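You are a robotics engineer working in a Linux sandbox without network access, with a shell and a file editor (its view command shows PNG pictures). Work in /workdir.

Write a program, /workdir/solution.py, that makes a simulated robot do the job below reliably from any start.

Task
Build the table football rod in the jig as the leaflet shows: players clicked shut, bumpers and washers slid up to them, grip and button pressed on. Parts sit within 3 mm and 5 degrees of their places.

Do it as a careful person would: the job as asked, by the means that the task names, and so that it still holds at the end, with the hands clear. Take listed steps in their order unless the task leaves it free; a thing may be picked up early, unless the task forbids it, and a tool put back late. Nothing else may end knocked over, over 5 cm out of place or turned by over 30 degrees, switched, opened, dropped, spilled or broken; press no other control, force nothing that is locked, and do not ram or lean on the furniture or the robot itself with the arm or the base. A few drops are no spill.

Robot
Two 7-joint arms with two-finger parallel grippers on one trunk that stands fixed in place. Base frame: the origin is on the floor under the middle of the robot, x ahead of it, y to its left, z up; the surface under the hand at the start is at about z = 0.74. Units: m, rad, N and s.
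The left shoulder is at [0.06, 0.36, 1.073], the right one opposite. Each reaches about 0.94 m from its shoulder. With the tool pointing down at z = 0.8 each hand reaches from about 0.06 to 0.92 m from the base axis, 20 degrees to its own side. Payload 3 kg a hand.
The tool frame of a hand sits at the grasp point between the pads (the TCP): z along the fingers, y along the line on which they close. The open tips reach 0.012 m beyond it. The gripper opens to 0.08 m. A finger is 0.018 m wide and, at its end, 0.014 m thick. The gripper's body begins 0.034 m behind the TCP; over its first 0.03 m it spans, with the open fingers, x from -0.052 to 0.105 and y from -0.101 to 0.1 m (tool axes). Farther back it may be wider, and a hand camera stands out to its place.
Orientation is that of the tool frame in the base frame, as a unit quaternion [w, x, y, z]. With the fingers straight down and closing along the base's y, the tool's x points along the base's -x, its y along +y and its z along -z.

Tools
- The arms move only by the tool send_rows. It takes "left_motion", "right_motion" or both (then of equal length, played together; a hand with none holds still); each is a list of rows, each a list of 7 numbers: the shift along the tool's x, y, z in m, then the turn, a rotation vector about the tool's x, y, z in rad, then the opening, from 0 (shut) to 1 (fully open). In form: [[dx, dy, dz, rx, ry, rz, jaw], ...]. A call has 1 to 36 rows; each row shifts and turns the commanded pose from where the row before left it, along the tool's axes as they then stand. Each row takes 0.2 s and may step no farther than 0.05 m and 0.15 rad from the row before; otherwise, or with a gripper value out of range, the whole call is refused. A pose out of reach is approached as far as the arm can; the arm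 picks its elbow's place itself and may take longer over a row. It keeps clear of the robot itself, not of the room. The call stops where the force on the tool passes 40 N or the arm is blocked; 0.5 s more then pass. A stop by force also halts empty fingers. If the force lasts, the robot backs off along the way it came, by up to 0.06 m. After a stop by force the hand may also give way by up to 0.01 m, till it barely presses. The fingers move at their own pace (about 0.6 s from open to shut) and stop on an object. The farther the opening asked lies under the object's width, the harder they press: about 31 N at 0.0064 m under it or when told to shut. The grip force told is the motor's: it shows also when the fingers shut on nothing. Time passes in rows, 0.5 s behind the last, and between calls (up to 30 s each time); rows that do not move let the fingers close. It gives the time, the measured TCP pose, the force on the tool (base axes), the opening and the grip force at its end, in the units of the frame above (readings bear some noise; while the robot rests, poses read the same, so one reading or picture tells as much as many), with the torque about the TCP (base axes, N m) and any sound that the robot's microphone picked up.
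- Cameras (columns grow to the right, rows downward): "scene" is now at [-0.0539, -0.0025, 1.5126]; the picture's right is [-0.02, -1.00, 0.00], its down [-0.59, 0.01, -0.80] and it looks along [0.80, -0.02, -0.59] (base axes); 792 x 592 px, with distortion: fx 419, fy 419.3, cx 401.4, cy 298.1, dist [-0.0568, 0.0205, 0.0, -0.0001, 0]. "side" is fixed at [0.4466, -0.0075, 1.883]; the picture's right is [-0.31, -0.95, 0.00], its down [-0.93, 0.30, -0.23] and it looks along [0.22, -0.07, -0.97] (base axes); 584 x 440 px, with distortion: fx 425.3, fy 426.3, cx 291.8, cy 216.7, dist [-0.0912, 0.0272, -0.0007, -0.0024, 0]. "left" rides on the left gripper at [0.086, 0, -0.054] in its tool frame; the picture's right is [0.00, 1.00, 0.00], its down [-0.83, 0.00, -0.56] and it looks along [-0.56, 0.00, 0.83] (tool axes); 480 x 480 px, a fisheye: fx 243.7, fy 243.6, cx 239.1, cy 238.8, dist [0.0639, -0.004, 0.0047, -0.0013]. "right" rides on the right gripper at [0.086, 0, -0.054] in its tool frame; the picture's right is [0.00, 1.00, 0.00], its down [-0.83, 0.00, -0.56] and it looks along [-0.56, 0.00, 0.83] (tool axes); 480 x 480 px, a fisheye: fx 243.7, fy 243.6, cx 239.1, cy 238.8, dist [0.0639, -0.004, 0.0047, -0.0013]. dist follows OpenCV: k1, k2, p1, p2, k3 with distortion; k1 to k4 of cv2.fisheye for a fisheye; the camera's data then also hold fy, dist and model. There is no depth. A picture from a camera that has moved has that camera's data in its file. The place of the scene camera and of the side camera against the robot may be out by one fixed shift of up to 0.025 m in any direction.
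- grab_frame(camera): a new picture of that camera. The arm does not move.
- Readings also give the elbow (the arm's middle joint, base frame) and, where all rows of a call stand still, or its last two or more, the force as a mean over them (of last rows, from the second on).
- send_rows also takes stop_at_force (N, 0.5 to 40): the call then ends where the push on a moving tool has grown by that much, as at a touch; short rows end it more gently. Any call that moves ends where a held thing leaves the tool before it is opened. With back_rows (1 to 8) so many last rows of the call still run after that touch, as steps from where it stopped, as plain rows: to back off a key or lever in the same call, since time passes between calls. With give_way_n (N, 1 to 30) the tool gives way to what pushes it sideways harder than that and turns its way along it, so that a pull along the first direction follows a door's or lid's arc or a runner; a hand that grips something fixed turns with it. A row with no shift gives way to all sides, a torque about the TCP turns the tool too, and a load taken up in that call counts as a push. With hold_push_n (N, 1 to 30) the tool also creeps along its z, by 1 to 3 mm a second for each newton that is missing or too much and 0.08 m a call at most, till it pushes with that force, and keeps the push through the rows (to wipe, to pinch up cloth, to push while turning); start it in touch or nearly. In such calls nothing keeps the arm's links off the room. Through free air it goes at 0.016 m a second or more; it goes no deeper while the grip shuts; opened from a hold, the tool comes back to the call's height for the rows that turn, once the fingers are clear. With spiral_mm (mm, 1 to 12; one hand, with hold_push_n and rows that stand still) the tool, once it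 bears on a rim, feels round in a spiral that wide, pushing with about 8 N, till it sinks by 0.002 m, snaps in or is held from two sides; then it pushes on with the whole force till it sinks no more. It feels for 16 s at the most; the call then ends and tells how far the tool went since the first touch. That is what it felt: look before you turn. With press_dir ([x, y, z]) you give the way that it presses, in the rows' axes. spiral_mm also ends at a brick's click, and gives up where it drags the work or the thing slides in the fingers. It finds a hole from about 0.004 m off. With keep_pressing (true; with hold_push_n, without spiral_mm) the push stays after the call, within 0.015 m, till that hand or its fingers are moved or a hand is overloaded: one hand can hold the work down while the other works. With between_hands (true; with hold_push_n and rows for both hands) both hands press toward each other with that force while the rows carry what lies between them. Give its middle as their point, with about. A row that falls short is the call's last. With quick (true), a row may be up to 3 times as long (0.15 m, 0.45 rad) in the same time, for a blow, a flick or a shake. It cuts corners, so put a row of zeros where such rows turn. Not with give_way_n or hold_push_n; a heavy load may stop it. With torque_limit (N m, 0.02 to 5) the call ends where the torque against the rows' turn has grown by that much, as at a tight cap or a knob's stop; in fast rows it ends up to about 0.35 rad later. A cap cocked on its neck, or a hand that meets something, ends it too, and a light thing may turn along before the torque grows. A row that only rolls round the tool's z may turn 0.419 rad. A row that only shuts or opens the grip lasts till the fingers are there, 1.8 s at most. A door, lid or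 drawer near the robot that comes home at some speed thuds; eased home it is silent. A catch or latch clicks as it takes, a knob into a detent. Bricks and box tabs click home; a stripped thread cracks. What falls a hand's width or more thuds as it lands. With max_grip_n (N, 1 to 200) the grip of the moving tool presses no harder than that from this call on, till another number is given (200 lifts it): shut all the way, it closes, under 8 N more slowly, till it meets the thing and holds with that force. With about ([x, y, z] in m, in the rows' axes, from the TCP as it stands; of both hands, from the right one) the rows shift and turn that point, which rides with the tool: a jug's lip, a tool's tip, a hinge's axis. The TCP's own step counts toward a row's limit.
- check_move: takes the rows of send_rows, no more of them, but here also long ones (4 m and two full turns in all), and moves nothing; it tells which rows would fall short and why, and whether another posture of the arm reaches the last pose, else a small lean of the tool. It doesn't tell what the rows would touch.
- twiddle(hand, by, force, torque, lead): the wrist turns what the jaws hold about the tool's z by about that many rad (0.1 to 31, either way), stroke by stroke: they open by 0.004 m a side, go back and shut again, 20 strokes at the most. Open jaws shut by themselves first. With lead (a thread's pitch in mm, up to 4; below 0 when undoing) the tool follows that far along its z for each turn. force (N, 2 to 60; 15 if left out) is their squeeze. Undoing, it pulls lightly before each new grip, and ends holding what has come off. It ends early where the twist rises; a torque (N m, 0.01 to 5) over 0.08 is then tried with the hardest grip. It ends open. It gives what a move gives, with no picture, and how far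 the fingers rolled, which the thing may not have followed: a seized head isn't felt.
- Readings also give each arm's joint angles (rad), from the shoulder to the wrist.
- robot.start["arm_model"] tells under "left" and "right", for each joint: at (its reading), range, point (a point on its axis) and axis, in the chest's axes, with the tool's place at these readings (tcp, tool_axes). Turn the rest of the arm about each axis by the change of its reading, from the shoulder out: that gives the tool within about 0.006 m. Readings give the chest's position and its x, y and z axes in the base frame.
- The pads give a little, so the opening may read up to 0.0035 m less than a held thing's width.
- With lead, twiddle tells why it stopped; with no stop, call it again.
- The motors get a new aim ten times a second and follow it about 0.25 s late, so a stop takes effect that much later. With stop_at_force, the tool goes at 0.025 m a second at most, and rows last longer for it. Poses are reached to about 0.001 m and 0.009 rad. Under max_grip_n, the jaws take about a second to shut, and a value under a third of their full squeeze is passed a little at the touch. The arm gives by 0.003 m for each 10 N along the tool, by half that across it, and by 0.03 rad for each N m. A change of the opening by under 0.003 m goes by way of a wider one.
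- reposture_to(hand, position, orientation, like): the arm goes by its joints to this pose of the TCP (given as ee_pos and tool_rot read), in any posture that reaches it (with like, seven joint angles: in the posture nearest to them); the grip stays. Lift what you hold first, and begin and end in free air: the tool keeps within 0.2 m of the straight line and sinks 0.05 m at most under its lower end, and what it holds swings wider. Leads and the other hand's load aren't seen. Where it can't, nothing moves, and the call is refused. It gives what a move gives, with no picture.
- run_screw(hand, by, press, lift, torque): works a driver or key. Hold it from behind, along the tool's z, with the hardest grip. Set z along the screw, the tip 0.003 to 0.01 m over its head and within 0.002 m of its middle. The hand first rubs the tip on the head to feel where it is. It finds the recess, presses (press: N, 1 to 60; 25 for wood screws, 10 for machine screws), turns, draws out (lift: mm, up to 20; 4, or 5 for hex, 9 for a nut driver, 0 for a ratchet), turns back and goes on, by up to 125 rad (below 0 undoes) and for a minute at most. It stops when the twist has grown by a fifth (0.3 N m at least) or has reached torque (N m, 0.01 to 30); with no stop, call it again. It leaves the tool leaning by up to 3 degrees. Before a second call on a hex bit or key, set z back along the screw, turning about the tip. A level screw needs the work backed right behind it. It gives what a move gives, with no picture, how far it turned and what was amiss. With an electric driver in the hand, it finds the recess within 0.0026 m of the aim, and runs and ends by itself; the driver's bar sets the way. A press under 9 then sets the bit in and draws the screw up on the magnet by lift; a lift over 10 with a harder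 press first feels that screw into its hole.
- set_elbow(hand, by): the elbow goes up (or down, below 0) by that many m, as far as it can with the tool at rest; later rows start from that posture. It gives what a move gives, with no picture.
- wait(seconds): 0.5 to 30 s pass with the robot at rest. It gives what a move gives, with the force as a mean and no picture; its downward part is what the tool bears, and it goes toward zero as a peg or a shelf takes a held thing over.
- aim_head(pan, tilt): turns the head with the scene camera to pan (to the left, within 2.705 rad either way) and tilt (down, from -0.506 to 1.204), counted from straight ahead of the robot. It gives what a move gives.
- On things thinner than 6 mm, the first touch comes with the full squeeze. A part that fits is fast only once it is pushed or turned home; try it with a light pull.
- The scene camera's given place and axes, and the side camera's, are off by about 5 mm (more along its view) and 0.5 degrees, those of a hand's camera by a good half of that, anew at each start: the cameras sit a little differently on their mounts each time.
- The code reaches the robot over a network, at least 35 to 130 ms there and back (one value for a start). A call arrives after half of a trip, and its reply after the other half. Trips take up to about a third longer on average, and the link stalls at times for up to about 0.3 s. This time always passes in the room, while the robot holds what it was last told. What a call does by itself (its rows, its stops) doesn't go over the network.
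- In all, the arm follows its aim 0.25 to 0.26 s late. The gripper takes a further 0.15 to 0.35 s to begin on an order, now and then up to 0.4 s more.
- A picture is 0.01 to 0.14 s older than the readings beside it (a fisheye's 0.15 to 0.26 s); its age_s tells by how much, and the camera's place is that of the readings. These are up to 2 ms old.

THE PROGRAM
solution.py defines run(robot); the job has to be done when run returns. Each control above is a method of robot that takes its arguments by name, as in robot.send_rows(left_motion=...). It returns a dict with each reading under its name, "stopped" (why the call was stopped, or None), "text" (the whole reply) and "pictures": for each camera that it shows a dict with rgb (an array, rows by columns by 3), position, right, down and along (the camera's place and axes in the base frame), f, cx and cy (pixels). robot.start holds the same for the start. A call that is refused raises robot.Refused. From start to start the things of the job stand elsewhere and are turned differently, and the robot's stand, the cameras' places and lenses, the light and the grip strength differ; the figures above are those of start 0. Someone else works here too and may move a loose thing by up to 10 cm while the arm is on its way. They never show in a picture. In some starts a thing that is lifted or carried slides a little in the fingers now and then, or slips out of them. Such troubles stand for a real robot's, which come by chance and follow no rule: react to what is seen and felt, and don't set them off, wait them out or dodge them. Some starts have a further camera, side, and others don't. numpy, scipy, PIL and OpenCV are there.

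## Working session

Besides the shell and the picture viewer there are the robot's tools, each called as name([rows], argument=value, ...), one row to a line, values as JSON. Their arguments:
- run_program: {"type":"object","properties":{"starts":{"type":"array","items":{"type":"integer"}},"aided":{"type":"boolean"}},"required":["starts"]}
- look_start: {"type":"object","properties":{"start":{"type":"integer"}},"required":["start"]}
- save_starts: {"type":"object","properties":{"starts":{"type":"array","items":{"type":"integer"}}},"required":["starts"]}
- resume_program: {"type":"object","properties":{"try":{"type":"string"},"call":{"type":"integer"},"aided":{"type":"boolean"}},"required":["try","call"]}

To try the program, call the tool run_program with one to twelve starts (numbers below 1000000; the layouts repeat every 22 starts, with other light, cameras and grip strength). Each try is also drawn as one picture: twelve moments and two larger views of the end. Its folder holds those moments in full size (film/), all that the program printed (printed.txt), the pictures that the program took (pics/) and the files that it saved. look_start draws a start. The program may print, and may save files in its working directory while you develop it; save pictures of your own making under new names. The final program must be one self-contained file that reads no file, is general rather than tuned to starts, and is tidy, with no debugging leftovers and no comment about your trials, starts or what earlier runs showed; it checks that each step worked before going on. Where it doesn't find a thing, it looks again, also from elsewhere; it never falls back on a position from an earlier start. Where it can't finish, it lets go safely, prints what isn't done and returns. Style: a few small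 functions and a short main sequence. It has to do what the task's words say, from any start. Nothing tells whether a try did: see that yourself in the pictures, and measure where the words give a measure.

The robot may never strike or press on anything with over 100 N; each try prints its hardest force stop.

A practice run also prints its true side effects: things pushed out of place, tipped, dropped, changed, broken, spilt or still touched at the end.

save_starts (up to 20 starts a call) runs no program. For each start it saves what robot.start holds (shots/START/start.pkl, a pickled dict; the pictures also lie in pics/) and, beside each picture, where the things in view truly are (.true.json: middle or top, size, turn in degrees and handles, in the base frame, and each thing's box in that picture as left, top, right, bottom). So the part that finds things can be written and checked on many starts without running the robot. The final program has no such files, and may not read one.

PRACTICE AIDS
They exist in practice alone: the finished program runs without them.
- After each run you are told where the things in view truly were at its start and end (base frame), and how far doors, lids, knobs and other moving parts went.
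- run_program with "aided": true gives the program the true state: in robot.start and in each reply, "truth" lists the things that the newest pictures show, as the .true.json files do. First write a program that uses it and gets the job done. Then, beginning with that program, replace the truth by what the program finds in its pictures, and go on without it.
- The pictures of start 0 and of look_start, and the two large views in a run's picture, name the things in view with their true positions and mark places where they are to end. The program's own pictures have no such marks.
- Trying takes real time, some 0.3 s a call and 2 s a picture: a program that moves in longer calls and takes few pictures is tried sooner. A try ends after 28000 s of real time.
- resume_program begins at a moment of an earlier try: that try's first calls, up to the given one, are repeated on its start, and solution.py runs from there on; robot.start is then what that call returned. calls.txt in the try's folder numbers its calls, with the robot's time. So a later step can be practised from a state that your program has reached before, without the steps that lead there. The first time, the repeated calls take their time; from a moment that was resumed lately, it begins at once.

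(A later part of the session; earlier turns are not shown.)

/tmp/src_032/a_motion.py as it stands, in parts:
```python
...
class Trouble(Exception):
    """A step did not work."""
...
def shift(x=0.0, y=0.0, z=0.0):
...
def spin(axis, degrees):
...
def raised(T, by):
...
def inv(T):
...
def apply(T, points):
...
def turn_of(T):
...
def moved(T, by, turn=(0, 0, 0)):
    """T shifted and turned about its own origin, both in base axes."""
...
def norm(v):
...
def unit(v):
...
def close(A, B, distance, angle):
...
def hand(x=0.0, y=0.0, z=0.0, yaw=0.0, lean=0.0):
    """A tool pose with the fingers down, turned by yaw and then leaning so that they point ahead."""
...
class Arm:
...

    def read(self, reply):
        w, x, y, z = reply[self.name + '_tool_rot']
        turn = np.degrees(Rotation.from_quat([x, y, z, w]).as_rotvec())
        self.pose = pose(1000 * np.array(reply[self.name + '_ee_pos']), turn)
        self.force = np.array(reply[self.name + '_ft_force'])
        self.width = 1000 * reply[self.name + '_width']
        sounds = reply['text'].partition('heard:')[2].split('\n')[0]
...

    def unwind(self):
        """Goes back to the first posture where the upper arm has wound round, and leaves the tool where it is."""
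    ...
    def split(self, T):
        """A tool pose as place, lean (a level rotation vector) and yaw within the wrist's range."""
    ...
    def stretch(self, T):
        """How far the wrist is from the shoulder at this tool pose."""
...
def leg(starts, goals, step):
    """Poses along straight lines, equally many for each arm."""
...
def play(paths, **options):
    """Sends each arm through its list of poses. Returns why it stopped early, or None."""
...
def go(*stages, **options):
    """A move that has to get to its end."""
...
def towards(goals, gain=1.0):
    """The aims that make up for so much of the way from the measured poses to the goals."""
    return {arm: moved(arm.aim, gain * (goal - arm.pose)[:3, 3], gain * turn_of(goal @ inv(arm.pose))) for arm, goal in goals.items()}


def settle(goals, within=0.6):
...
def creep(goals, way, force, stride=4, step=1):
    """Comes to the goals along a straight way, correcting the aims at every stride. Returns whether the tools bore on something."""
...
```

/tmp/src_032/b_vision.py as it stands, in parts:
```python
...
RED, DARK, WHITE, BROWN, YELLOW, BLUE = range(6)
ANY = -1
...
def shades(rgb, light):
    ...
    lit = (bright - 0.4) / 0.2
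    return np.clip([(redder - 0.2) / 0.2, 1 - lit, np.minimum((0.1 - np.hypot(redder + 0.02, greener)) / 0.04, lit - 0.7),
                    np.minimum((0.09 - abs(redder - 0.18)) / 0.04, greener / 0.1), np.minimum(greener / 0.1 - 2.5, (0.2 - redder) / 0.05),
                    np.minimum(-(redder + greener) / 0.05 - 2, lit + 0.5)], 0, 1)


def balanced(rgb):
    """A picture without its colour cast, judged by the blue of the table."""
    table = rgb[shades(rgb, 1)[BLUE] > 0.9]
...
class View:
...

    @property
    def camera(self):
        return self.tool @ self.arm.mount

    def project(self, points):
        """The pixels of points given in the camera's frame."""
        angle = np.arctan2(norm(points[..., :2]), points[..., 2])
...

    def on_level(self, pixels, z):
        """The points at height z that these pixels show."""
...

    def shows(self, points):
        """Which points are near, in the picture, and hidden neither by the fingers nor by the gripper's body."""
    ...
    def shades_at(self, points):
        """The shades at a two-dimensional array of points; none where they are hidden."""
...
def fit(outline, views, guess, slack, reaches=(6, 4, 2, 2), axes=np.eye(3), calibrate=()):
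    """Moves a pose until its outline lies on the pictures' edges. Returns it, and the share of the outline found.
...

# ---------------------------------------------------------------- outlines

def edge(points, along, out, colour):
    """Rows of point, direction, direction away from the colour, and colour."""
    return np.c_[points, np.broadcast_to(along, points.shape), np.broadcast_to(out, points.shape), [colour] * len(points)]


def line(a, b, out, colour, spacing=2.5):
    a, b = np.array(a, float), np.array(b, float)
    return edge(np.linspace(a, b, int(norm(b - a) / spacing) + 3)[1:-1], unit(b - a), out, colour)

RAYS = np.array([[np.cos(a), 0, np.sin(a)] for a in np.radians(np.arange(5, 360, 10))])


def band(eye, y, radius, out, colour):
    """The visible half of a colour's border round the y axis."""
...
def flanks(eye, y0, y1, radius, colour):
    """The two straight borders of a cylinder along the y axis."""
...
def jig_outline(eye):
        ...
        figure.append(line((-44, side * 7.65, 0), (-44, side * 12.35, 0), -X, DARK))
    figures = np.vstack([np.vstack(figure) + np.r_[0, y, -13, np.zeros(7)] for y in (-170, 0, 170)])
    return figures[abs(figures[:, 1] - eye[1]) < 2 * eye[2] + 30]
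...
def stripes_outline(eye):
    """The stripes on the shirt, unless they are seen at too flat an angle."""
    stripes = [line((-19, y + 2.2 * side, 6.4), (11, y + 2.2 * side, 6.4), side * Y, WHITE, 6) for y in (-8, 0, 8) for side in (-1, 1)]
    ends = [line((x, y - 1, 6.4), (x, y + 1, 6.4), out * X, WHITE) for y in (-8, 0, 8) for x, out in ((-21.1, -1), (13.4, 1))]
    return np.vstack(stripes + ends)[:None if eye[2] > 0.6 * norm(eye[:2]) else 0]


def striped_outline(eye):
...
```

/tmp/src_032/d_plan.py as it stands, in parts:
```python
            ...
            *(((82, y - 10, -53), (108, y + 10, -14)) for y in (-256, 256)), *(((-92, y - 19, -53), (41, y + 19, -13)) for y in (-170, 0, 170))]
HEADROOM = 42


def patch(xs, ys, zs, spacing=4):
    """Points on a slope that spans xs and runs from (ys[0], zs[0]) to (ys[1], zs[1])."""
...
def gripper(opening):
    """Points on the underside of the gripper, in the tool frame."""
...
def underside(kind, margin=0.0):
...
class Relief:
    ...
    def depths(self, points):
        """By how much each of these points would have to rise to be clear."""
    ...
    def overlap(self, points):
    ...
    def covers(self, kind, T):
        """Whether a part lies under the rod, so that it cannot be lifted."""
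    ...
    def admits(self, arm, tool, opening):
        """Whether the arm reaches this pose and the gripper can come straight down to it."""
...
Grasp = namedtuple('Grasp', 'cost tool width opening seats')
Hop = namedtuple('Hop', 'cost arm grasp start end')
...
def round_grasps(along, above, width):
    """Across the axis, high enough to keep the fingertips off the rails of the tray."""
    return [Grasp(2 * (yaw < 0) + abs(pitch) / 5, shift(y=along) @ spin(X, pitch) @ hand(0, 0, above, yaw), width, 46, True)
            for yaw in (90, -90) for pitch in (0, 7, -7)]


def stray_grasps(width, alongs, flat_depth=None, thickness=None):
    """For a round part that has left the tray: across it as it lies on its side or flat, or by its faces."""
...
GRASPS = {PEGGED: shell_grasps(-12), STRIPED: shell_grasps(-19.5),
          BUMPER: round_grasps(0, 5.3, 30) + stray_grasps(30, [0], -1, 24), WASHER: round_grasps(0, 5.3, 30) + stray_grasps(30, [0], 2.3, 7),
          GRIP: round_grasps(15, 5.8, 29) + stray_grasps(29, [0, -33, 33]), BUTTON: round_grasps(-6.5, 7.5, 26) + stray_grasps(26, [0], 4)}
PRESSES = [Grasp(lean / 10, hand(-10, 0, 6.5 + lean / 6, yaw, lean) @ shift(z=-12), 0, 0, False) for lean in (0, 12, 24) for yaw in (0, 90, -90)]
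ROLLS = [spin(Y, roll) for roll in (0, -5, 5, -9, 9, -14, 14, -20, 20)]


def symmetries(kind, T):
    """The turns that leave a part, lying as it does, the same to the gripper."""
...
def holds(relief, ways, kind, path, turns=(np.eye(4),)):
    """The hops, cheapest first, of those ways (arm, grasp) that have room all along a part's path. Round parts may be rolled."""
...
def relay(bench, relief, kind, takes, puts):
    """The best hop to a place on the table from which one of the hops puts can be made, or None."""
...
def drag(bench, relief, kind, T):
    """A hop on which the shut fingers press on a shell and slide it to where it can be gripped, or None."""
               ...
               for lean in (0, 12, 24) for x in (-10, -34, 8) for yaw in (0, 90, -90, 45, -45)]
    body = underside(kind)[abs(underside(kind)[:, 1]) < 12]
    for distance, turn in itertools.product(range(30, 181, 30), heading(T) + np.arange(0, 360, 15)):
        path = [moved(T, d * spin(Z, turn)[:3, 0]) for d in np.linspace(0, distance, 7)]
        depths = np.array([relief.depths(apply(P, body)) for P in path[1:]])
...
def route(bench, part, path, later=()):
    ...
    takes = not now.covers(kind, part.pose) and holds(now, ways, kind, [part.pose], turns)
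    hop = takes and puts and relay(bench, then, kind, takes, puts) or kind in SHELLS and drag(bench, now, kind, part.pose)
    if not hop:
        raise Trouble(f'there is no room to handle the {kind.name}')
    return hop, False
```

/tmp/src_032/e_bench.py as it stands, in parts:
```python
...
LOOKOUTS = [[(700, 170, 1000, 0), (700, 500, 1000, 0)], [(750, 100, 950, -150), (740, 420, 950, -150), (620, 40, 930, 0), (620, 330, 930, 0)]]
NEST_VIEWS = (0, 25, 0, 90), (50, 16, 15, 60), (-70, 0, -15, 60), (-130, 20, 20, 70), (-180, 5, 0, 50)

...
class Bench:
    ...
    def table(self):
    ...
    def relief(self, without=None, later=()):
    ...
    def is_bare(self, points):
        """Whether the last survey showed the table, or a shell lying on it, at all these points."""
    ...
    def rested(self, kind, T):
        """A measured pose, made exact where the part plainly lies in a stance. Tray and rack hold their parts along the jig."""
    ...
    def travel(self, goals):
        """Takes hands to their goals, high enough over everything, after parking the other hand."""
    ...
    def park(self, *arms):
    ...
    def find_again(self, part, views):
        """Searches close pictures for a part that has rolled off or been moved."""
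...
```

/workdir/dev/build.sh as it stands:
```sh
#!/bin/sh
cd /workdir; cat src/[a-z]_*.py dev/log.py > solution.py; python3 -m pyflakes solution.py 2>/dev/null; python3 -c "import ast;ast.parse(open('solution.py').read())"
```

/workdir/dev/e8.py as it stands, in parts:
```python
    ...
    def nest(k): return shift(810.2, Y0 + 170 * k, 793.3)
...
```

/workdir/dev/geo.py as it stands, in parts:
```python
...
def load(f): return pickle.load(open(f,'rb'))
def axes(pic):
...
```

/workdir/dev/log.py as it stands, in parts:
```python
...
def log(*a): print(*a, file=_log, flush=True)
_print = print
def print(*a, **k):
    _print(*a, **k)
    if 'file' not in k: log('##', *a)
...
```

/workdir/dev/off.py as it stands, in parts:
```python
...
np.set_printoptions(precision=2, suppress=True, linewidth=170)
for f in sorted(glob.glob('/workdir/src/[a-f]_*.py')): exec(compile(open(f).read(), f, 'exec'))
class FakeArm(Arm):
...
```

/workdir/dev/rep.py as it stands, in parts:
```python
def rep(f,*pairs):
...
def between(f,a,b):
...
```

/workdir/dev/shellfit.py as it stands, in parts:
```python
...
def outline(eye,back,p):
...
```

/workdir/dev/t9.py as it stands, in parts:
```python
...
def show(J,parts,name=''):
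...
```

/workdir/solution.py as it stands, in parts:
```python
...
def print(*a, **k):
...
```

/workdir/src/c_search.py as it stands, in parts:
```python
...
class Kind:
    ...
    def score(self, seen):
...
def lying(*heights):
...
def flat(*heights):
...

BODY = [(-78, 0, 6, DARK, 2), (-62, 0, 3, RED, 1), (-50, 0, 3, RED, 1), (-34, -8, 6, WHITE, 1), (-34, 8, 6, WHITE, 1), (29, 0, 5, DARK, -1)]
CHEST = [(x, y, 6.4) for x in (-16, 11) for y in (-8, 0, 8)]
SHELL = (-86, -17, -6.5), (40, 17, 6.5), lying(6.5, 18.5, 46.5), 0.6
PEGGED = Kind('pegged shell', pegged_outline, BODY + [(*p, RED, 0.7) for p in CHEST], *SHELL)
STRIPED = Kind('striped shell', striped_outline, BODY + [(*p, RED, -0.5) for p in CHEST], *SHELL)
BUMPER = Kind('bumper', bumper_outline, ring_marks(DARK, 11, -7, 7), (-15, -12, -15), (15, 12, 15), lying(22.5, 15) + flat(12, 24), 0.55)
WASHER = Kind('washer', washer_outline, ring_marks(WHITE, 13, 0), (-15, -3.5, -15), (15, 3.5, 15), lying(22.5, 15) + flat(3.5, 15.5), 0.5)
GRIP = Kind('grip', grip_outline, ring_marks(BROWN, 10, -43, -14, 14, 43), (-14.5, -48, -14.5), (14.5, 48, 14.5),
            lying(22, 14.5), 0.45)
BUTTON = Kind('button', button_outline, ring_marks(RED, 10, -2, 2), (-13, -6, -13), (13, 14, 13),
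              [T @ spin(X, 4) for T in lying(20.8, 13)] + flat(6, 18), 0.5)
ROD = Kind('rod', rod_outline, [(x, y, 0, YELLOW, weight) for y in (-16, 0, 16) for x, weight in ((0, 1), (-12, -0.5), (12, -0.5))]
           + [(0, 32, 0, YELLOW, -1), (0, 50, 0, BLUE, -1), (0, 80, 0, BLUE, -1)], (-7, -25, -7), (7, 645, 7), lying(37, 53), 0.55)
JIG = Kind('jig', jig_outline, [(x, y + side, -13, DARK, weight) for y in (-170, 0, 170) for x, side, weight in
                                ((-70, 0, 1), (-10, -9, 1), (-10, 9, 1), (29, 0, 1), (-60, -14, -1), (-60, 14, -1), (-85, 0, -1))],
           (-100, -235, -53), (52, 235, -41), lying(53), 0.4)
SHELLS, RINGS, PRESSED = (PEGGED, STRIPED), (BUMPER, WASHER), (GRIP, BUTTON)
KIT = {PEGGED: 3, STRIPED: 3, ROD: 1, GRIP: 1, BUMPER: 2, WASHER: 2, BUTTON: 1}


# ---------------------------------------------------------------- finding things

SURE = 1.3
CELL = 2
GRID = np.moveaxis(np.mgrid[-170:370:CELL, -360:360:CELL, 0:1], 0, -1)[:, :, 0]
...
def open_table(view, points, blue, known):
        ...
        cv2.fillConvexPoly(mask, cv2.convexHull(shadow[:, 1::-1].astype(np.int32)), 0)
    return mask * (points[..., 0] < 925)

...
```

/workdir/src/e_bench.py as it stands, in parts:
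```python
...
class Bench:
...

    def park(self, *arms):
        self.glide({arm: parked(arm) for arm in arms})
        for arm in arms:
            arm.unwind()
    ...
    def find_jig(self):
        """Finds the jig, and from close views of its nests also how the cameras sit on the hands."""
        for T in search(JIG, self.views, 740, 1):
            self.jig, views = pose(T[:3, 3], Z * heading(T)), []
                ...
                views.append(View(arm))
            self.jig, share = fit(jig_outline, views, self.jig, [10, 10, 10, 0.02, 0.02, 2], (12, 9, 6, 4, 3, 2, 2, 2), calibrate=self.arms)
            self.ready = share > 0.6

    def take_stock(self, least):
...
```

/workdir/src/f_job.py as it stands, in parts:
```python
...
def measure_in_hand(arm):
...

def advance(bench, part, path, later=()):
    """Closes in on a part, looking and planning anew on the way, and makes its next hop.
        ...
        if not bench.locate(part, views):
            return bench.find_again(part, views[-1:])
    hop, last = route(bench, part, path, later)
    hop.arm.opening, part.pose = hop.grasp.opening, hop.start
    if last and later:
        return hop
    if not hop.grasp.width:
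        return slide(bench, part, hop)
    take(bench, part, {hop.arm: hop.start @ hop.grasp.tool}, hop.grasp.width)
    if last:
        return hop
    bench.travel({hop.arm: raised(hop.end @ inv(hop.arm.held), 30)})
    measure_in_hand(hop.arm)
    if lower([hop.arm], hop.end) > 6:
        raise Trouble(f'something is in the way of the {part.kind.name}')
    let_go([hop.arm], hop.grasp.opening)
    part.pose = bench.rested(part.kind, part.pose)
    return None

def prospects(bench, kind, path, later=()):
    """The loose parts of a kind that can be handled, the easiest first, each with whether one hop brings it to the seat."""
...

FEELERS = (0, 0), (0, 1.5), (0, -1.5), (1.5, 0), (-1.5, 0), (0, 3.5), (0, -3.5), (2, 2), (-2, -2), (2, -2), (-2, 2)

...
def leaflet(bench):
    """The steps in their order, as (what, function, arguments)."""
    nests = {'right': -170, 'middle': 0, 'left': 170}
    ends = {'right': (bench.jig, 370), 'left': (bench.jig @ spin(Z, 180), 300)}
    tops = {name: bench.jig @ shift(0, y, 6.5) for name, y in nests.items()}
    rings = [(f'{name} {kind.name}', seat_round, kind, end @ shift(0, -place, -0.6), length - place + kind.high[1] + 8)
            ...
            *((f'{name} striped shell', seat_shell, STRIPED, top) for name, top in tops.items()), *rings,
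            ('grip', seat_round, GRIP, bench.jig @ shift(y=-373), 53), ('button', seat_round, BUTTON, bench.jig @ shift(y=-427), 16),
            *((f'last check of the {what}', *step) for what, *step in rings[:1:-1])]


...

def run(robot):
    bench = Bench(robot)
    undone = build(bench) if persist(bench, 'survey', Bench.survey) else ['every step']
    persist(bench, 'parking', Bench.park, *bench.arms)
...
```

```bash
cd /workdir && cat > /tmp/tidy.py <<'E'
R={}
def at(f,a,b,text): R.setdefault(f,[]).append((a,b,text.strip('\n')))
f='a_motion.py'
at(f,118,119,'''
            place, turn = self.reply[self.name + '_ee_pos'], self.reply[self.name + '_tool_rot']
            self.read(self.robot.reposture_to(hand=self.name, position=place, orientation=turn,
                                              like=self.robot.start[joints]))''')
at(f,145,145,'''
        failures = sum(close(T, missed, 150, 25) for missed in self.missed)
        return np.interp(self.stretch(T), [680, 704, 714], [0, 1.6, 8]) + 10 * failures''')
at(f,151,151,'''
    rows = max(max(norm(way[:3]) / step, (norm(way[3:6]) + abs(way[6])) / 8) for way in (b - a for a, b in ends.values()))''')
at(f,164,164,'''
                rows.append(np.r_[step[:3, 3] / 1000, np.radians(turn_of(step)), min(arm.opening / 80, 1)].tolist())''')
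at(f,196,196,'''
    return {arm: moved(arm.aim, gain * (goal - arm.pose)[:3, 3], gain * turn_of(goal @ inv(arm.pose)))
            for arm, goal in goals.items()}''')
at(f,207,207,'''
    """Comes to the goals along a straight way, correcting the aims at each stride. Returns whether the tools bore."""''')
f='b_vision.py'
at(f,25,27,'''
    return np.clip([(redder - 0.2) / 0.2,
                    1 - lit,
                    np.minimum((0.1 - np.hypot(redder + 0.02, greener)) / 0.04, lit - 0.7),
                    np.minimum((0.09 - abs(redder - 0.18)) / 0.04, greener / 0.1),
                    np.minimum(greener / 0.1 - 2.5, (0.2 - redder) / 0.05),
                    np.minimum(-(redder + greener) / 0.05 - 2, lit + 0.5)], 0, 1)''')
at(f,33,33,'''
    if len(table) <= 10000:
        return rgb
    return rgb * np.float32([0.74, 1, 1.265] / np.median(table / table[:, 1:2].clip(1), 0))''')
at(f,72,72,'''
        framed = (abs(self.project(seen) - self.rgb.shape[0] / 2) < 232).all(-1)
        clear = framed & (norm(seen) < 450) & (unit(seen)[..., 2] > 0.47)''')
at(f,111,111,'''
    slack tells how far the guess may be off along and about the axes. The cameras of the arms to calibrate move too.''')
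at(f,120,120,'''
                nudged = view.project(points[:, None] + 0.01 * np.eye(3))
                slope = ((nudged - pixels[:, None]) * normals[:, None]).sum(2) * 100''')
at(f,141,141,'''
    return np.c_[(*np.broadcast_arrays(points, along, out), [colour] * len(points))]''')
at(f,193,193,'''
        profile = [(0, joint), (0, thick - 2.5), (0.75, thick - 0.75), (2.5, thick)]
        section = profile if seen[2] > 0 or not joint else [(0, 0)]''')
at(f,202,203,'''
        for span, half, thick, colour in SHELL_SIDES:''')
at(f,214,215,'''
    stripes = [line((-19, y + 2.2 * side, 6.4), (11, y + 2.2 * side, 6.4), side * Y, WHITE, 6)
               for y in (-8, 0, 8) for side in (-1, 1)]
    ends = [line((x, y - 1, 6.4), (x, y + 1, 6.4), out * X, WHITE)
            for y in (-8, 0, 8) for x, out in ((-21.1, -1), (13.4, 1))]''')
at(f,229,230,'''
    slant = (eye[0] ** 2 + eye[2] ** 2) / 2
    bore = [edge(RAYS * 7.6 + Y * y, np.cross(RAYS, Y), -RAYS, ANY)[RAYS @ eye * eye[1] * y > slant] for y in (-2, 2)]''')
at(f,247,247,'''
    return np.vstack([flanks(eye, -19, 19, 6.8, YELLOW)] + [band(eye, 20.25 * out, 6.8, out, YELLOW) for out in (-1, 1)])''')
f='c_search.py'
at(f,4,8,'''
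    """A sort of part, within the box from low to high.

    marks are (x, y, z, colour, weight), stances are its likely poses on the table with the usual one first, and
    least is the share of its outline that has to show.
    """

    def __init__(self, name, outline, marks, low, high, stances, least):
        self.name, self.outline, self.stances, self.least = name, outline, stances, least
        self.marks, self.low, self.high = np.array(marks, float), np.array(low, float), np.array(high, float)''')
at(f,16,16,'''
        seen = view.shades_at(apply(T, self.marks[None, :, :3]))
        return self.score(seen[self.marks[:, 3].astype(int), 0, range(len(self.marks))])''')
at(f,32,47,'''
BODY = [(-78, 0, 6, DARK, 2), (-62, 0, 3, RED, 1), (-50, 0, 3, RED, 1), (-34, -8, 6, WHITE, 1), (-34, 8, 6, WHITE, 1),
        (29, 0, 5, DARK, -1)]
CHEST = [(x, y, 6.4) for x in (-16, 11) for y in (-8, 0, 8)]
BAND = [(x, y, 0, YELLOW, weight) for y in (-16, 0, 16) for x, weight in ((0, 1), (-12, -0.5), (12, -0.5))]
STEEL = [(0, 32, 0, YELLOW, -1), (0, 50, 0, BLUE, -1), (0, 80, 0, BLUE, -1)]
FIGURE = (-70, 0, 1), (-10, -9, 1), (-10, 9, 1), (29, 0, 1), (-60, -14, -1), (-60, 14, -1), (-85, 0, -1)
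SHELL = (-86, -17, -6.5), (40, 17, 6.5), lying(6.5, 18.5, 46.5), 0.6

PEGGED = Kind('pegged shell', pegged_outline, BODY + [(*p, RED, 0.7) for p in CHEST], *SHELL)
STRIPED = Kind('striped shell', striped_outline, BODY + [(*p, RED, -0.5) for p in CHEST], *SHELL)
BUMPER = Kind('bumper', bumper_outline, ring_marks(DARK, 11, -7, 7),
              (-15, -12, -15), (15, 12, 15), lying(22.5, 15) + flat(12, 24), 0.55)
WASHER = Kind('washer', washer_outline, ring_marks(WHITE, 13, 0),
              (-15, -3.5, -15), (15, 3.5, 15), lying(22.5, 15) + flat(3.5, 15.5), 0.5)
GRIP = Kind('grip', grip_outline, ring_marks(BROWN, 10, -43, -14, 14, 43),
            (-14.5, -48, -14.5), (14.5, 48, 14.5), lying(22, 14.5), 0.45)
BUTTON = Kind('button', button_outline, ring_marks(RED, 10, -2, 2),
              (-13, -6, -13), (13, 14, 13), [T @ spin(X, 4) for T in lying(20.8, 13)] + flat(6, 18), 0.5)
ROD = Kind('rod', rod_outline, BAND + STEEL, (-7, -25, -7), (7, 645, 7), lying(37, 53), 0.55)
JIG = Kind('jig', jig_outline, [(x, nest + y, -13, DARK, weight) for nest in NESTS.values() for x, y, weight in FIGURE],
           (-100, -235, -53), (52, 235, -41), lying(53), 0.4)''')
at(f,64,64,'''
    """Which points of a level grid show over the table, lie within reach and are clear of the known parts."""''')
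at(f,84,84,'''
    colours = [seen[int(colour)] for colour in kind.marks[:, 3]]
    scores = np.array([kind.score(np.roll(shade, -s, (0, 1)) for shade, s in zip(colours, step)) for step in steps])''')
f='d_plan.py'
at(f,3,4,'''
PLATE, TRAY, RACK = (JIG.low, JIG.high), ((-189, -200, -53), (-151, 200, -45)), ((82, -272, -53), (108, 272, -41))
POSTS = [((82, y - 10, -53), (108, y + 10, -14)) for y in (-256, 256)]
FIXTURES = [PLATE, TRAY, RACK, *POSTS, *(((-92, y - 19, -53), (41, y + 19, -13)) for y in NESTS.values())]''')
at(f,15,15,'''
FINGER = np.vstack([patch((-9.5, 9.5), (0, 14), (12, 12)), patch((-9.5, 9.5), (14, 21), (12, -12)),
                    patch((-9.5, 9.5), (21, 31), (-12, -28))])''')
at(f,33,33,'''
    """A height map of the table from its front edge on, the fixtures and some parts (kind, pose), with margins."""''')
at(f,69,71,'''
    """Grasps with the fingertips at a pose, closing along its y. Only those without extra cost can seat the part."""
    return [Grasp(cost + abs(tilt) / 10 + yaw / 180 + (16 - room) / 4,
                  tips @ hand(0, 0, abs(tilt) / 6, yaw, tilt) @ shift(z=-12), width, width + room, cost == 0)
            for room in (16, 8) for yaw in (0, 180) for tilt in (0, 12, -12, 24, -24)]''')
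at(f,82,83,'''
    return [Grasp(2 * (yaw < 0) + abs(pitch) / 5, shift(y=along) @ spin(X, pitch) @ hand(0, 0, above, yaw),
                  width, 46, True) for yaw in (90, -90) for pitch in (0, 7, -7)]''')
at(f,95,97,'''
          BUMPER: round_grasps(0, 5.3, 30) + stray_grasps(30, [0], -1, 24),
          WASHER: round_grasps(0, 5.3, 30) + stray_grasps(30, [0], 2.3, 7),
          GRIP: round_grasps(15, 5.8, 29) + stray_grasps(29, [0, -33, 33]),
          BUTTON: round_grasps(-6.5, 7.5, 26) + stray_grasps(26, [0], 4)}
PRESSES = [Grasp(lean / 10, hand(-10, 0, 6.5 + lean / 6, yaw, lean) @ shift(z=-12), 0, 0, False)
           for lean in (0, 12, 24) for yaw in (0, 90, -90)]''')
at(f,109,109,'''
    """The hops, cheapest first, of those ways (arm, grasp) that have room all along a path. Round parts may roll."""''')
at(f,116,116,'''
            cheaper = all(cost < hop.cost for hop in hops)
            if cheaper and all(relief.admits(arm, T @ grasp.tool, grasp.opening) for T in poses):''')
at(f,141,142,'''
    def best_ways(hops):
        return [(arm, hop.grasp) for arm in bench.arms for hop in [h for h in hops if h.arm is arm][:4]]

    best, ways_in, ways_out = None, best_ways(takes), best_ways(puts)''')
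at(f,161,165,'''
        if (depths[depths < HEADROOM] >= 3).any() or relief.covers(kind, path[-1]):
            continue
        if bench.is_bare(apply(path[-1], body)) and any(hop.cost < 2 for hop in holds(relief, ways, kind, path[-1:])):
            for press, arm in itertools.product(presses, bench.arms):
                if all(relief.admits(arm, P @ press.tool, 0) for P in path):
                    return Hop(0, arm, press, T, path[-1])''')
at(f,183,183,'''
    hop = takes and puts and relay(bench, then, kind, takes, puts)
    if not hop and kind in SHELLS:
        hop = drag(bench, now, kind, part.pose)''')
f='e_bench.py'
at(f,3,3,'''
TABLE_HEIGHT = 740
LOOKOUTS = [[(700, 170, 1000, 0), (700, 500, 1000, 0)],
            [(750, 100, 950, -150), (740, 420, 950, -150), (620, 40, 930, 0), (620, 330, 930, 0)]]''')
at(f,45,45,'''
        """A measured pose, made exact where the part plainly lies in a stance, in the tray or in the rack."""''')
at(f,73,80,'''
    def clearance(self, arm, path):
        """By how much a path has to be raised for the hand and its load to pass well over everything."""
        if self.jig is None or close(raised(arm.aim, (path[-1] - arm.aim)[2, 3]), path[-1], 8, 8):
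            return 0
        below = apply(arm.held, underside(arm.load.kind)) if arm.load else gripper(arm.opening)
        swept = np.vstack([apply(T, np.vstack([gripper(arm.width), below])) for T in [arm.aim] + path])
        return max(self.relief().overlap(swept) + (15 if arm.load else 35), 0)

    def glide(self, goals):
        """Takes hands to their goals, by way of a greater height where that is needed."""
        rise = max(self.clearance(arm, path) for arm, path in leg({arm: arm.aim for arm in goals}, goals, 15).items())
        detour = [{arm: raised(arm.aim, rise) for arm in goals}, {arm: raised(T, rise) for arm, T in goals.items()}]
        go(*(detour if rise else []), goals, rest=1)''')
at(f,98,98,'''
            self.jig, share = fit(jig_outline, views, self.jig, [10, 10, 10, 0.02, 0.02, 2], (12, 9, 6, 4, 3, 2, 2, 2),
                                  calibrate=self.arms)''')
at(f,132,133,'''
        slack = [1, 5, 0.3, 0.3, 0.3, 1] if on_rod else [5, 5, 4, tilt, tilt, 0.05 if kind is ROD else 6]
        T, share = refit(kind, views, part.pose, slack)
        latest = fit(kind.outline, views[-1:], T, [0.1] * 6, (2,))[1]
        if share < least or latest < 0.75 * least or mistaken(kind, views, T):''')
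f='f_job.py'
at(f,26,26,'''
    path = leg({arm: arm.aim}, {arm: moved(arm.aim, (hop.end - hop.start)[:3, 3])}, 6)
    play(path, hold_push_n=4, press_dir=arm.down)''')
at(f,93,93,'''
    """The loose parts of a kind that can be handled, the easiest first, each with whether one hop seats it."""''')
at(f,167,167,'''
        play({arm: [arm.aim] * 3}, hold_push_n=10 if kind is STRIPED else 4, spiral_mm=3, press_dir=arm.down)''')
at(f,186,186,'''
    bears = creep({arm: raised(seat @ press.tool, -8)}, -16 * Z, 12, 8, 2)
    part.snapped = bears and (arm.pose - seat @ press.tool)[2, 3] < 2''')
at(f,217,217,'''
        slant = spin(Y, -lean) @ spin(X, -pitch * arm.side)
        grasp = shift(y=327 + 302 * arm.side) @ slant @ hand(0, 0, 2, -90 * arm.side)''')
at(f,246,246,'''
    """Feels for the rod's end with the load. Returns whether that slid on till it snapped or was depth past entry."""''')
at(f,258,258,'''
    """Fetches a round part and puts it onto the rod: a ring just over the end, grip and button all the way."""''')
at(f,297,297,'''
    bears = creep({arm: near}, (near - start @ grasp.tool)[:3, 3], 8, 20, 4)
    if not bears and not creep({arm: goal}, (8 + beyond) * way, 8):''')
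at(f,336,336,'''
            ('grip', seat_round, GRIP, bench.jig @ shift(y=-373), 53),
            ('button', seat_round, BUTTON, bench.jig @ shift(y=-427), 16),''')
for f,edits in R.items():
    L=open('/tmp/src_032/'+f).read().split('\n')
    for a,b,t in sorted(edits,reverse=True): L[a-1:b]=t.split('\n')
    open('/workdir/src/'+f,'w').write('\n'.join(L))
exec(open('dev/rep.py').read())
rep('src/a_motion.py',
('''    def unwind(self):''','''    @property
    def down(self):
        """The direction straight down, in the axes of the aim."""
        return (-self.aim[2, :3]).tolist()

    def unwind(self):'''),
('''    def read(self, reply):
''','''    def read(self, reply):
        """Takes in the readings of a reply, and whether a snap or a pop was heard."""
'''),
('''    rows = max(max(norm(way[:3]) / step, (norm(way[3:6]) + abs(way[6])) / 8) for way in (b - a for a, b in ends.values()))''',
'''    ways = [b - a for a, b in ends.values()]
    rows = max(max(norm(way[:3]) / step, (norm(way[3:6]) + abs(way[6])) / 8) for way in ways)'''),
("        self.force = np.array(reply[self.name + '_ft_force'])\n",""))
rep('src/b_vision.py',(between('src/b_vision.py','    def on_level(','    def shows('),''),
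('''RAYS = np.array([[np.cos(a), 0, np.sin(a)] for a in np.radians(np.arange(5, 360, 10))])


''',''),
('''# ---------------------------------------------------------------- outlines

''','''# ---------------------------------------------------------------- outlines

NESTS = {'right': -170, 'middle': 0, 'left': 170}
RAYS = np.array([[np.cos(a), 0, np.sin(a)] for a in np.radians(np.arange(5, 360, 10))])
SHELL_SIDES = [((-84, -72), 11, 12.6, DARK), ((-67, -47), 9, 8.7, RED), ((-42, -26), 14, 12.6, WHITE),
               ((-23, -8), 16.9, 13, RED), ((8, 15), 16.9, 13, RED)]


'''),('for y in (-170, 0, 170)]','for y in NESTS.values()]'),
('''    return np.vstack([flanks(eye, -19, 19, 6.8, YELLOW)] + [band(eye, 20.25 * out, 6.8, out, YELLOW) for out in (-1, 1)])''',
'''    ends = [band(eye, 20.25 * out, 6.8, out, YELLOW) for out in (-1, 1)]
    return np.vstack([flanks(eye, -19, 19, 6.8, YELLOW)] + ends)'''))
rep('src/c_search.py',('SURE = 1.3\n','REACH = 925\nSURE = 1.3\n'),('points[..., 0] < 925','points[..., 0] < REACH'))
rep('src/d_plan.py',("    body = underside(kind)[abs(underside(kind)[:, 1]) < 12]\n","    body = underside(kind)[abs(underside(kind)[:, 1]) < 12]\n    ways = list(itertools.product(bench.arms, GRASPS[kind][:10]))\n"))
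rep('src/e_bench.py',('self.views, 740, 1','self.views, TABLE_HEIGHT, 1'),('''    def park(self, *arms):
''','''    def park(self, *arms):
        """Takes hands out to their own sides, high up."""
'''))
rep('src/f_job.py',("    nests = {'right': -170, 'middle': 0, 'left': 170}\n",''),('in nests.items()','in NESTS.items()'),
('''            return bench.find_again(part, views[-1:])
''','''            bench.find_again(part, views[-1:])
            return None
'''),
(between('src/f_job.py',"    if not hop.grasp.width:\n        return slide","def prospects("),
'''    if not hop.grasp.width:
        slide(bench, part, hop)
        return None
    take(bench, part, {hop.arm: hop.start @ hop.grasp.tool}, hop.grasp.width)
    if last:
        return hop
    set_down(bench, part, hop)
    return None


'''),
('def advance(','''def set_down(bench, part, hop):
    """Carries a held part to the place on the table where its hop ends."""
    bench.travel({hop.arm: raised(hop.end @ inv(hop.arm.held), 30)})
    measure_in_hand(hop.arm)
    if lower([hop.arm], hop.end) > 6:
        raise Trouble(f'something is in the way of the {part.kind.name}')
    let_go([hop.arm], hop.grasp.opening)
    part.pose = bench.rested(part.kind, part.pose)


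def advance('''))
rep('dev/log.py',('_print = print\n','_print = print\nArm.force = property(lambda a: np.array(a.reply[a.name + "_ft_force"]))\n'))
E
python /tmp/tidy.py && diff -r /tmp/src_032 src | grep '^<' | wc -l; awk 'length>120 {print FILENAME":"FNR":"length":"$0}' src/*.py; diff /tmp/src_032/a_motion.py src/a_motion.py | grep '^<' | cut -c1-90;  diff /tmp/src_032/d_plan.py src/d_plan.py | grep '^<' | cut -c1-70; diff /tmp/src_032/e_bench.py src/e_bench.py | grep '^<' | cut -c1-70
```

```text
108
<         self.force = np.array(reply[self.name + '_ft_force'])
<             self.read(self.robot.reposture_to(hand=self.name, position=self.reply[self.n
<                                               orientation=self.reply[self.name + '_tool_
<         return np.interp(self.stretch(T), [680, 704, 714], [0, 1.6, 8]) + 10 * sum(close
<     rows = max(max(norm(b[:3] - a[:3]) / step, (norm(b[3:6] - a[3:6]) + abs(b[6] - a[6])
<                 rows.append([*(step[:3, 3] / 1000).tolist(), *np.radians(turn_of(step)).
<     return {arm: moved(arm.aim, gain * (goal - arm.pose)[:3, 3], gain * turn_of(goal @ i
<     """Comes to the goals along a straight way, correcting the aims at every stride. Ret
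< FIXTURES = [((-100, -235, -53), (52, 235, -41)), ((-189, -200, -53),
<             *(((82, y - 10, -53), (108, y + 10, -14)) for y in (-256
< FINGER = np.vstack([patch((-9.5, 9.5), ys, zs) for ys, zs in (((0, 1
<     """The height of the table from its front edge on, the fixtures 
<     """Grasps with the fingertips at a pose, closing along its y. On
<     return [Grasp(cost + abs(tilt) / 10 + yaw / 180 + (16 - room) / 
<                   width + room, cost == 0) for room in (16, 8) for y
<     return [Grasp(2 * (yaw < 0) + abs(pitch) / 5, shift(y=along) @ s
<             for yaw in (90, -90) for pitch in (0, 7, -7)]
<           BUMPER: round_grasps(0, 5.3, 30) + stray_grasps(30, [0], -
<           GRIP: round_grasps(15, 5.8, 29) + stray_grasps(29, [0, -33
< PRESSES = [Grasp(lean / 10, hand(-10, 0, 6.5 + lean / 6, yaw, lean) 
<     """The hops, cheapest first, of those ways (arm, grasp) that hav
<             if all(cost < hop.cost for hop in hops) and all(relief.a
<     best, (ways_in, ways_out) = None, ([(arm, hop.grasp) for arm in 
<                                        for hops in (takes, puts))
<         if (depths[depths < HEADROOM] < 3).all() and not relief.cove
<             if any(hop.cost < 2 for hop in holds(relief, itertools.p
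<                 for press, arm in itertools.product(presses, bench.a
<                     if all(relief.admits(arm, P @ press.tool, 0) for
<                         return Hop(0, arm, press, T, path[-1])
<     hop = takes and puts and relay(bench, then, kind, takes, puts) o
< LOOKOUTS = [[(700, 170, 1000, 0), (700, 500, 1000, 0)], [(750, 100, 
<         """A measured pose, made exact where the part plainly lies i
<         rise = 0
<         for arm, path in leg({arm: arm.aim for arm in goals}, goals,
<             if self.jig is not None and not close(raised(arm.aim, (g
<                 points = np.vstack([gripper(arm.width), apply(arm.he
<                 rise = max(rise, self.relief().overlap(np.vstack([ap
<         detour = [{arm: raised(arm.aim, rise) for arm in goals}, {ar
<         go(*detour[:2 * int(rise > 0)], goals, rest=1)
<         for T in search(JIG, self.views, 740, 1):
<             self.jig, share = fit(jig_outline, views, self.jig, [10,
<         T, share = refit(kind, views, part.pose, [1, 5, 0.3, 0.3, 0.
<         if share < least or fit(kind.outline, views[-1:], T, [0.1] *
```

```bash
cd /workdir && cat > /tmp/e.py <<'E'
exec(open('dev/rep.py').read())
rep('src/b_vision.py',("NESTS = {'right': -170, 'middle': 0, 'left': 170}\n","NESTS = {'right': -170, 'middle': 0, 'left': 170}  # places along the jig\n"),
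("SHELL_SIDES = [","# Span along the figure, half width, thickness and colour of a shell's side walls.\nSHELL_SIDES = ["))
rep('src/c_search.py',('REACH = 925\nSURE = 1.3\nCELL = 2\n','REACH = 925  # how far ahead parts are looked for\nSURE = 1.3  # the score of a find that needs no second look\nCELL = 2\n'))
rep('src/d_plan.py',('HEADROOM = 42\n','HEADROOM = 42  # only the rod is higher than this over the table\n'),
('PLATE, TRAY, RACK =',"# Boxes (low, high) in the jig's frame, which lies on the rod's axis over the middle nest.\nPLATE, TRAY, RACK ="))
rep('src/e_bench.py',('LOOKOUTS = [[',"# Two rounds of hand poses (x, y on the hand's own side, z, yaw) for looking over the table.\nLOOKOUTS = [["),
('NEST_VIEWS = ','# Yaw, lean, roll and distance of the close views of a nest.\nNEST_VIEWS = '))
rep('src/f_job.py',('FEELERS = ','# The offsets at which a fit is felt for, one after the other.\nFEELERS = '),
('def run(robot):\n','def run(robot):\n    """Surveys the bench, builds the rod and takes the hands away."""\n'))
E
python /tmp/e.py; cat > /tmp/eq.py <<'E'
import glob,numpy as np,pickle
def load(d):
    N={}; exec(''.join(open(f).read() for f in sorted(glob.glob(d+'/[a-z]_*.py'))),N); return N
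A,B=load('/tmp/src_032'),load('/workdir/src'); rng=np.random.default_rng(0)
for k in 'PEGGED STRIPED BUMPER WASHER GRIP BUTTON ROD JIG'.split():
    a,b=A[k],B[k]
    assert all(np.allclose(getattr(a,n),getattr(b,n)) for n in ('marks','low','high','stances','least')),k
    for _ in range(20):
        e=rng.uniform(-150,150,3); e[2]=abs(e[2])+5; assert np.allclose(a.outline(e),b.outline(e)),k
    if a in A['GRASPS']: assert len(A['GRASPS'][a])==len(B['GRASPS'][b]) and all(np.allclose(u,v) for g,h in zip(A['GRASPS'][a],B['GRASPS'][b]) for u,v in zip(g,h)),k
assert np.allclose(np.array(A['FIXTURES'],float),np.array(B['FIXTURES'],float)) and np.allclose(A['FINGER'],B['FINGER'])
assert all(np.allclose(u,v) for g,h in zip(A['PRESSES'],B['PRESSES']) for u,v in zip(g,h))
rgb=rng.uniform(0,255,(300,300,3)).astype('f'); assert np.allclose(A['shades'](rgb,150),B['shades'](rgb,150)) and np.allclose(A['balanced'](rgb),B['balanced'](rgb))
print('same')
E
export OMP_NUM_THREADS=1; python /tmp/eq.py; python dev/t33.py 031_start102:1:46:4 031_start106:1:26:4; python dev/t20.py x 1028 14 2 43; cat src/[a-z]_*.py > solution.py; awk 'length>120' solution.py; wc -l solution.py; grep -n "open(\|pickle\|import" solution.py;  rm -rf /tmp/src_034; cp -r src /tmp/src_034
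```

```text
same
031_start102:1:46:4 13 11s st(584,-399,747,91) st(703,-507,747,-47) st(705,-614,747,-4) ro(905,-491,777,0) gr(643,-151,762,0) bu(639,-45,763,0) bu(639,-315,763,0) wa(642,-366,763,0) wa(642,5,763,0) bu(641,-252,761,0)
031_start106:1:26:4 13 15s pe(804,280,747,-53) pe(696,184,747,26) pe(807,149,747,-137) st(691,-457,747,10) st(617,-571,747,-141) st(843,-404,747,20) ro(905,-441,777,-0) gr(642,-101,762,-0) bu(639,-265,763,-0) bu(639,5,763,-0) wa(642,55,763,-0) wa(642,-311,763,-0) bu(641,-203,761,-0)
1028 16 ok lD0 l9 R4 | l5 R0 | L4 | r16 r4 | rod | R0 | R0 | R6 | 8
14 14 ok R2 | lD0 l8 R0 | L4 | r8 | rod | R0 | R0 | R3 | 4
2 2 ok R4 | l6 R1 | l7 L3 | rD0 r6 | rod | R0 | R2 | R7 | 5
43 21 ok R0 | l5 R1 | L3 | rD0 r8 | rod | R0 | R0 | R5 | 5
4 of 4 mean s 5.4212453961372375
1390 solution.py
5:import contextlib
6:import functools
7:import itertools
8:from collections import namedtuple
10:import cv2
11:import numpy as np
12:from scipy.spatial.transform import Rotation
```

```bash
cd /workdir && cat src/[a-z]_*.py | diff - solution.py && echo same && wc -l solution.py && python -c "import ast;ast.parse(open('solution.py').read())" && grep -n "open(\|imwrite\|pickle\|truth" solution.py
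```

```text
same
1390 solution.py
```

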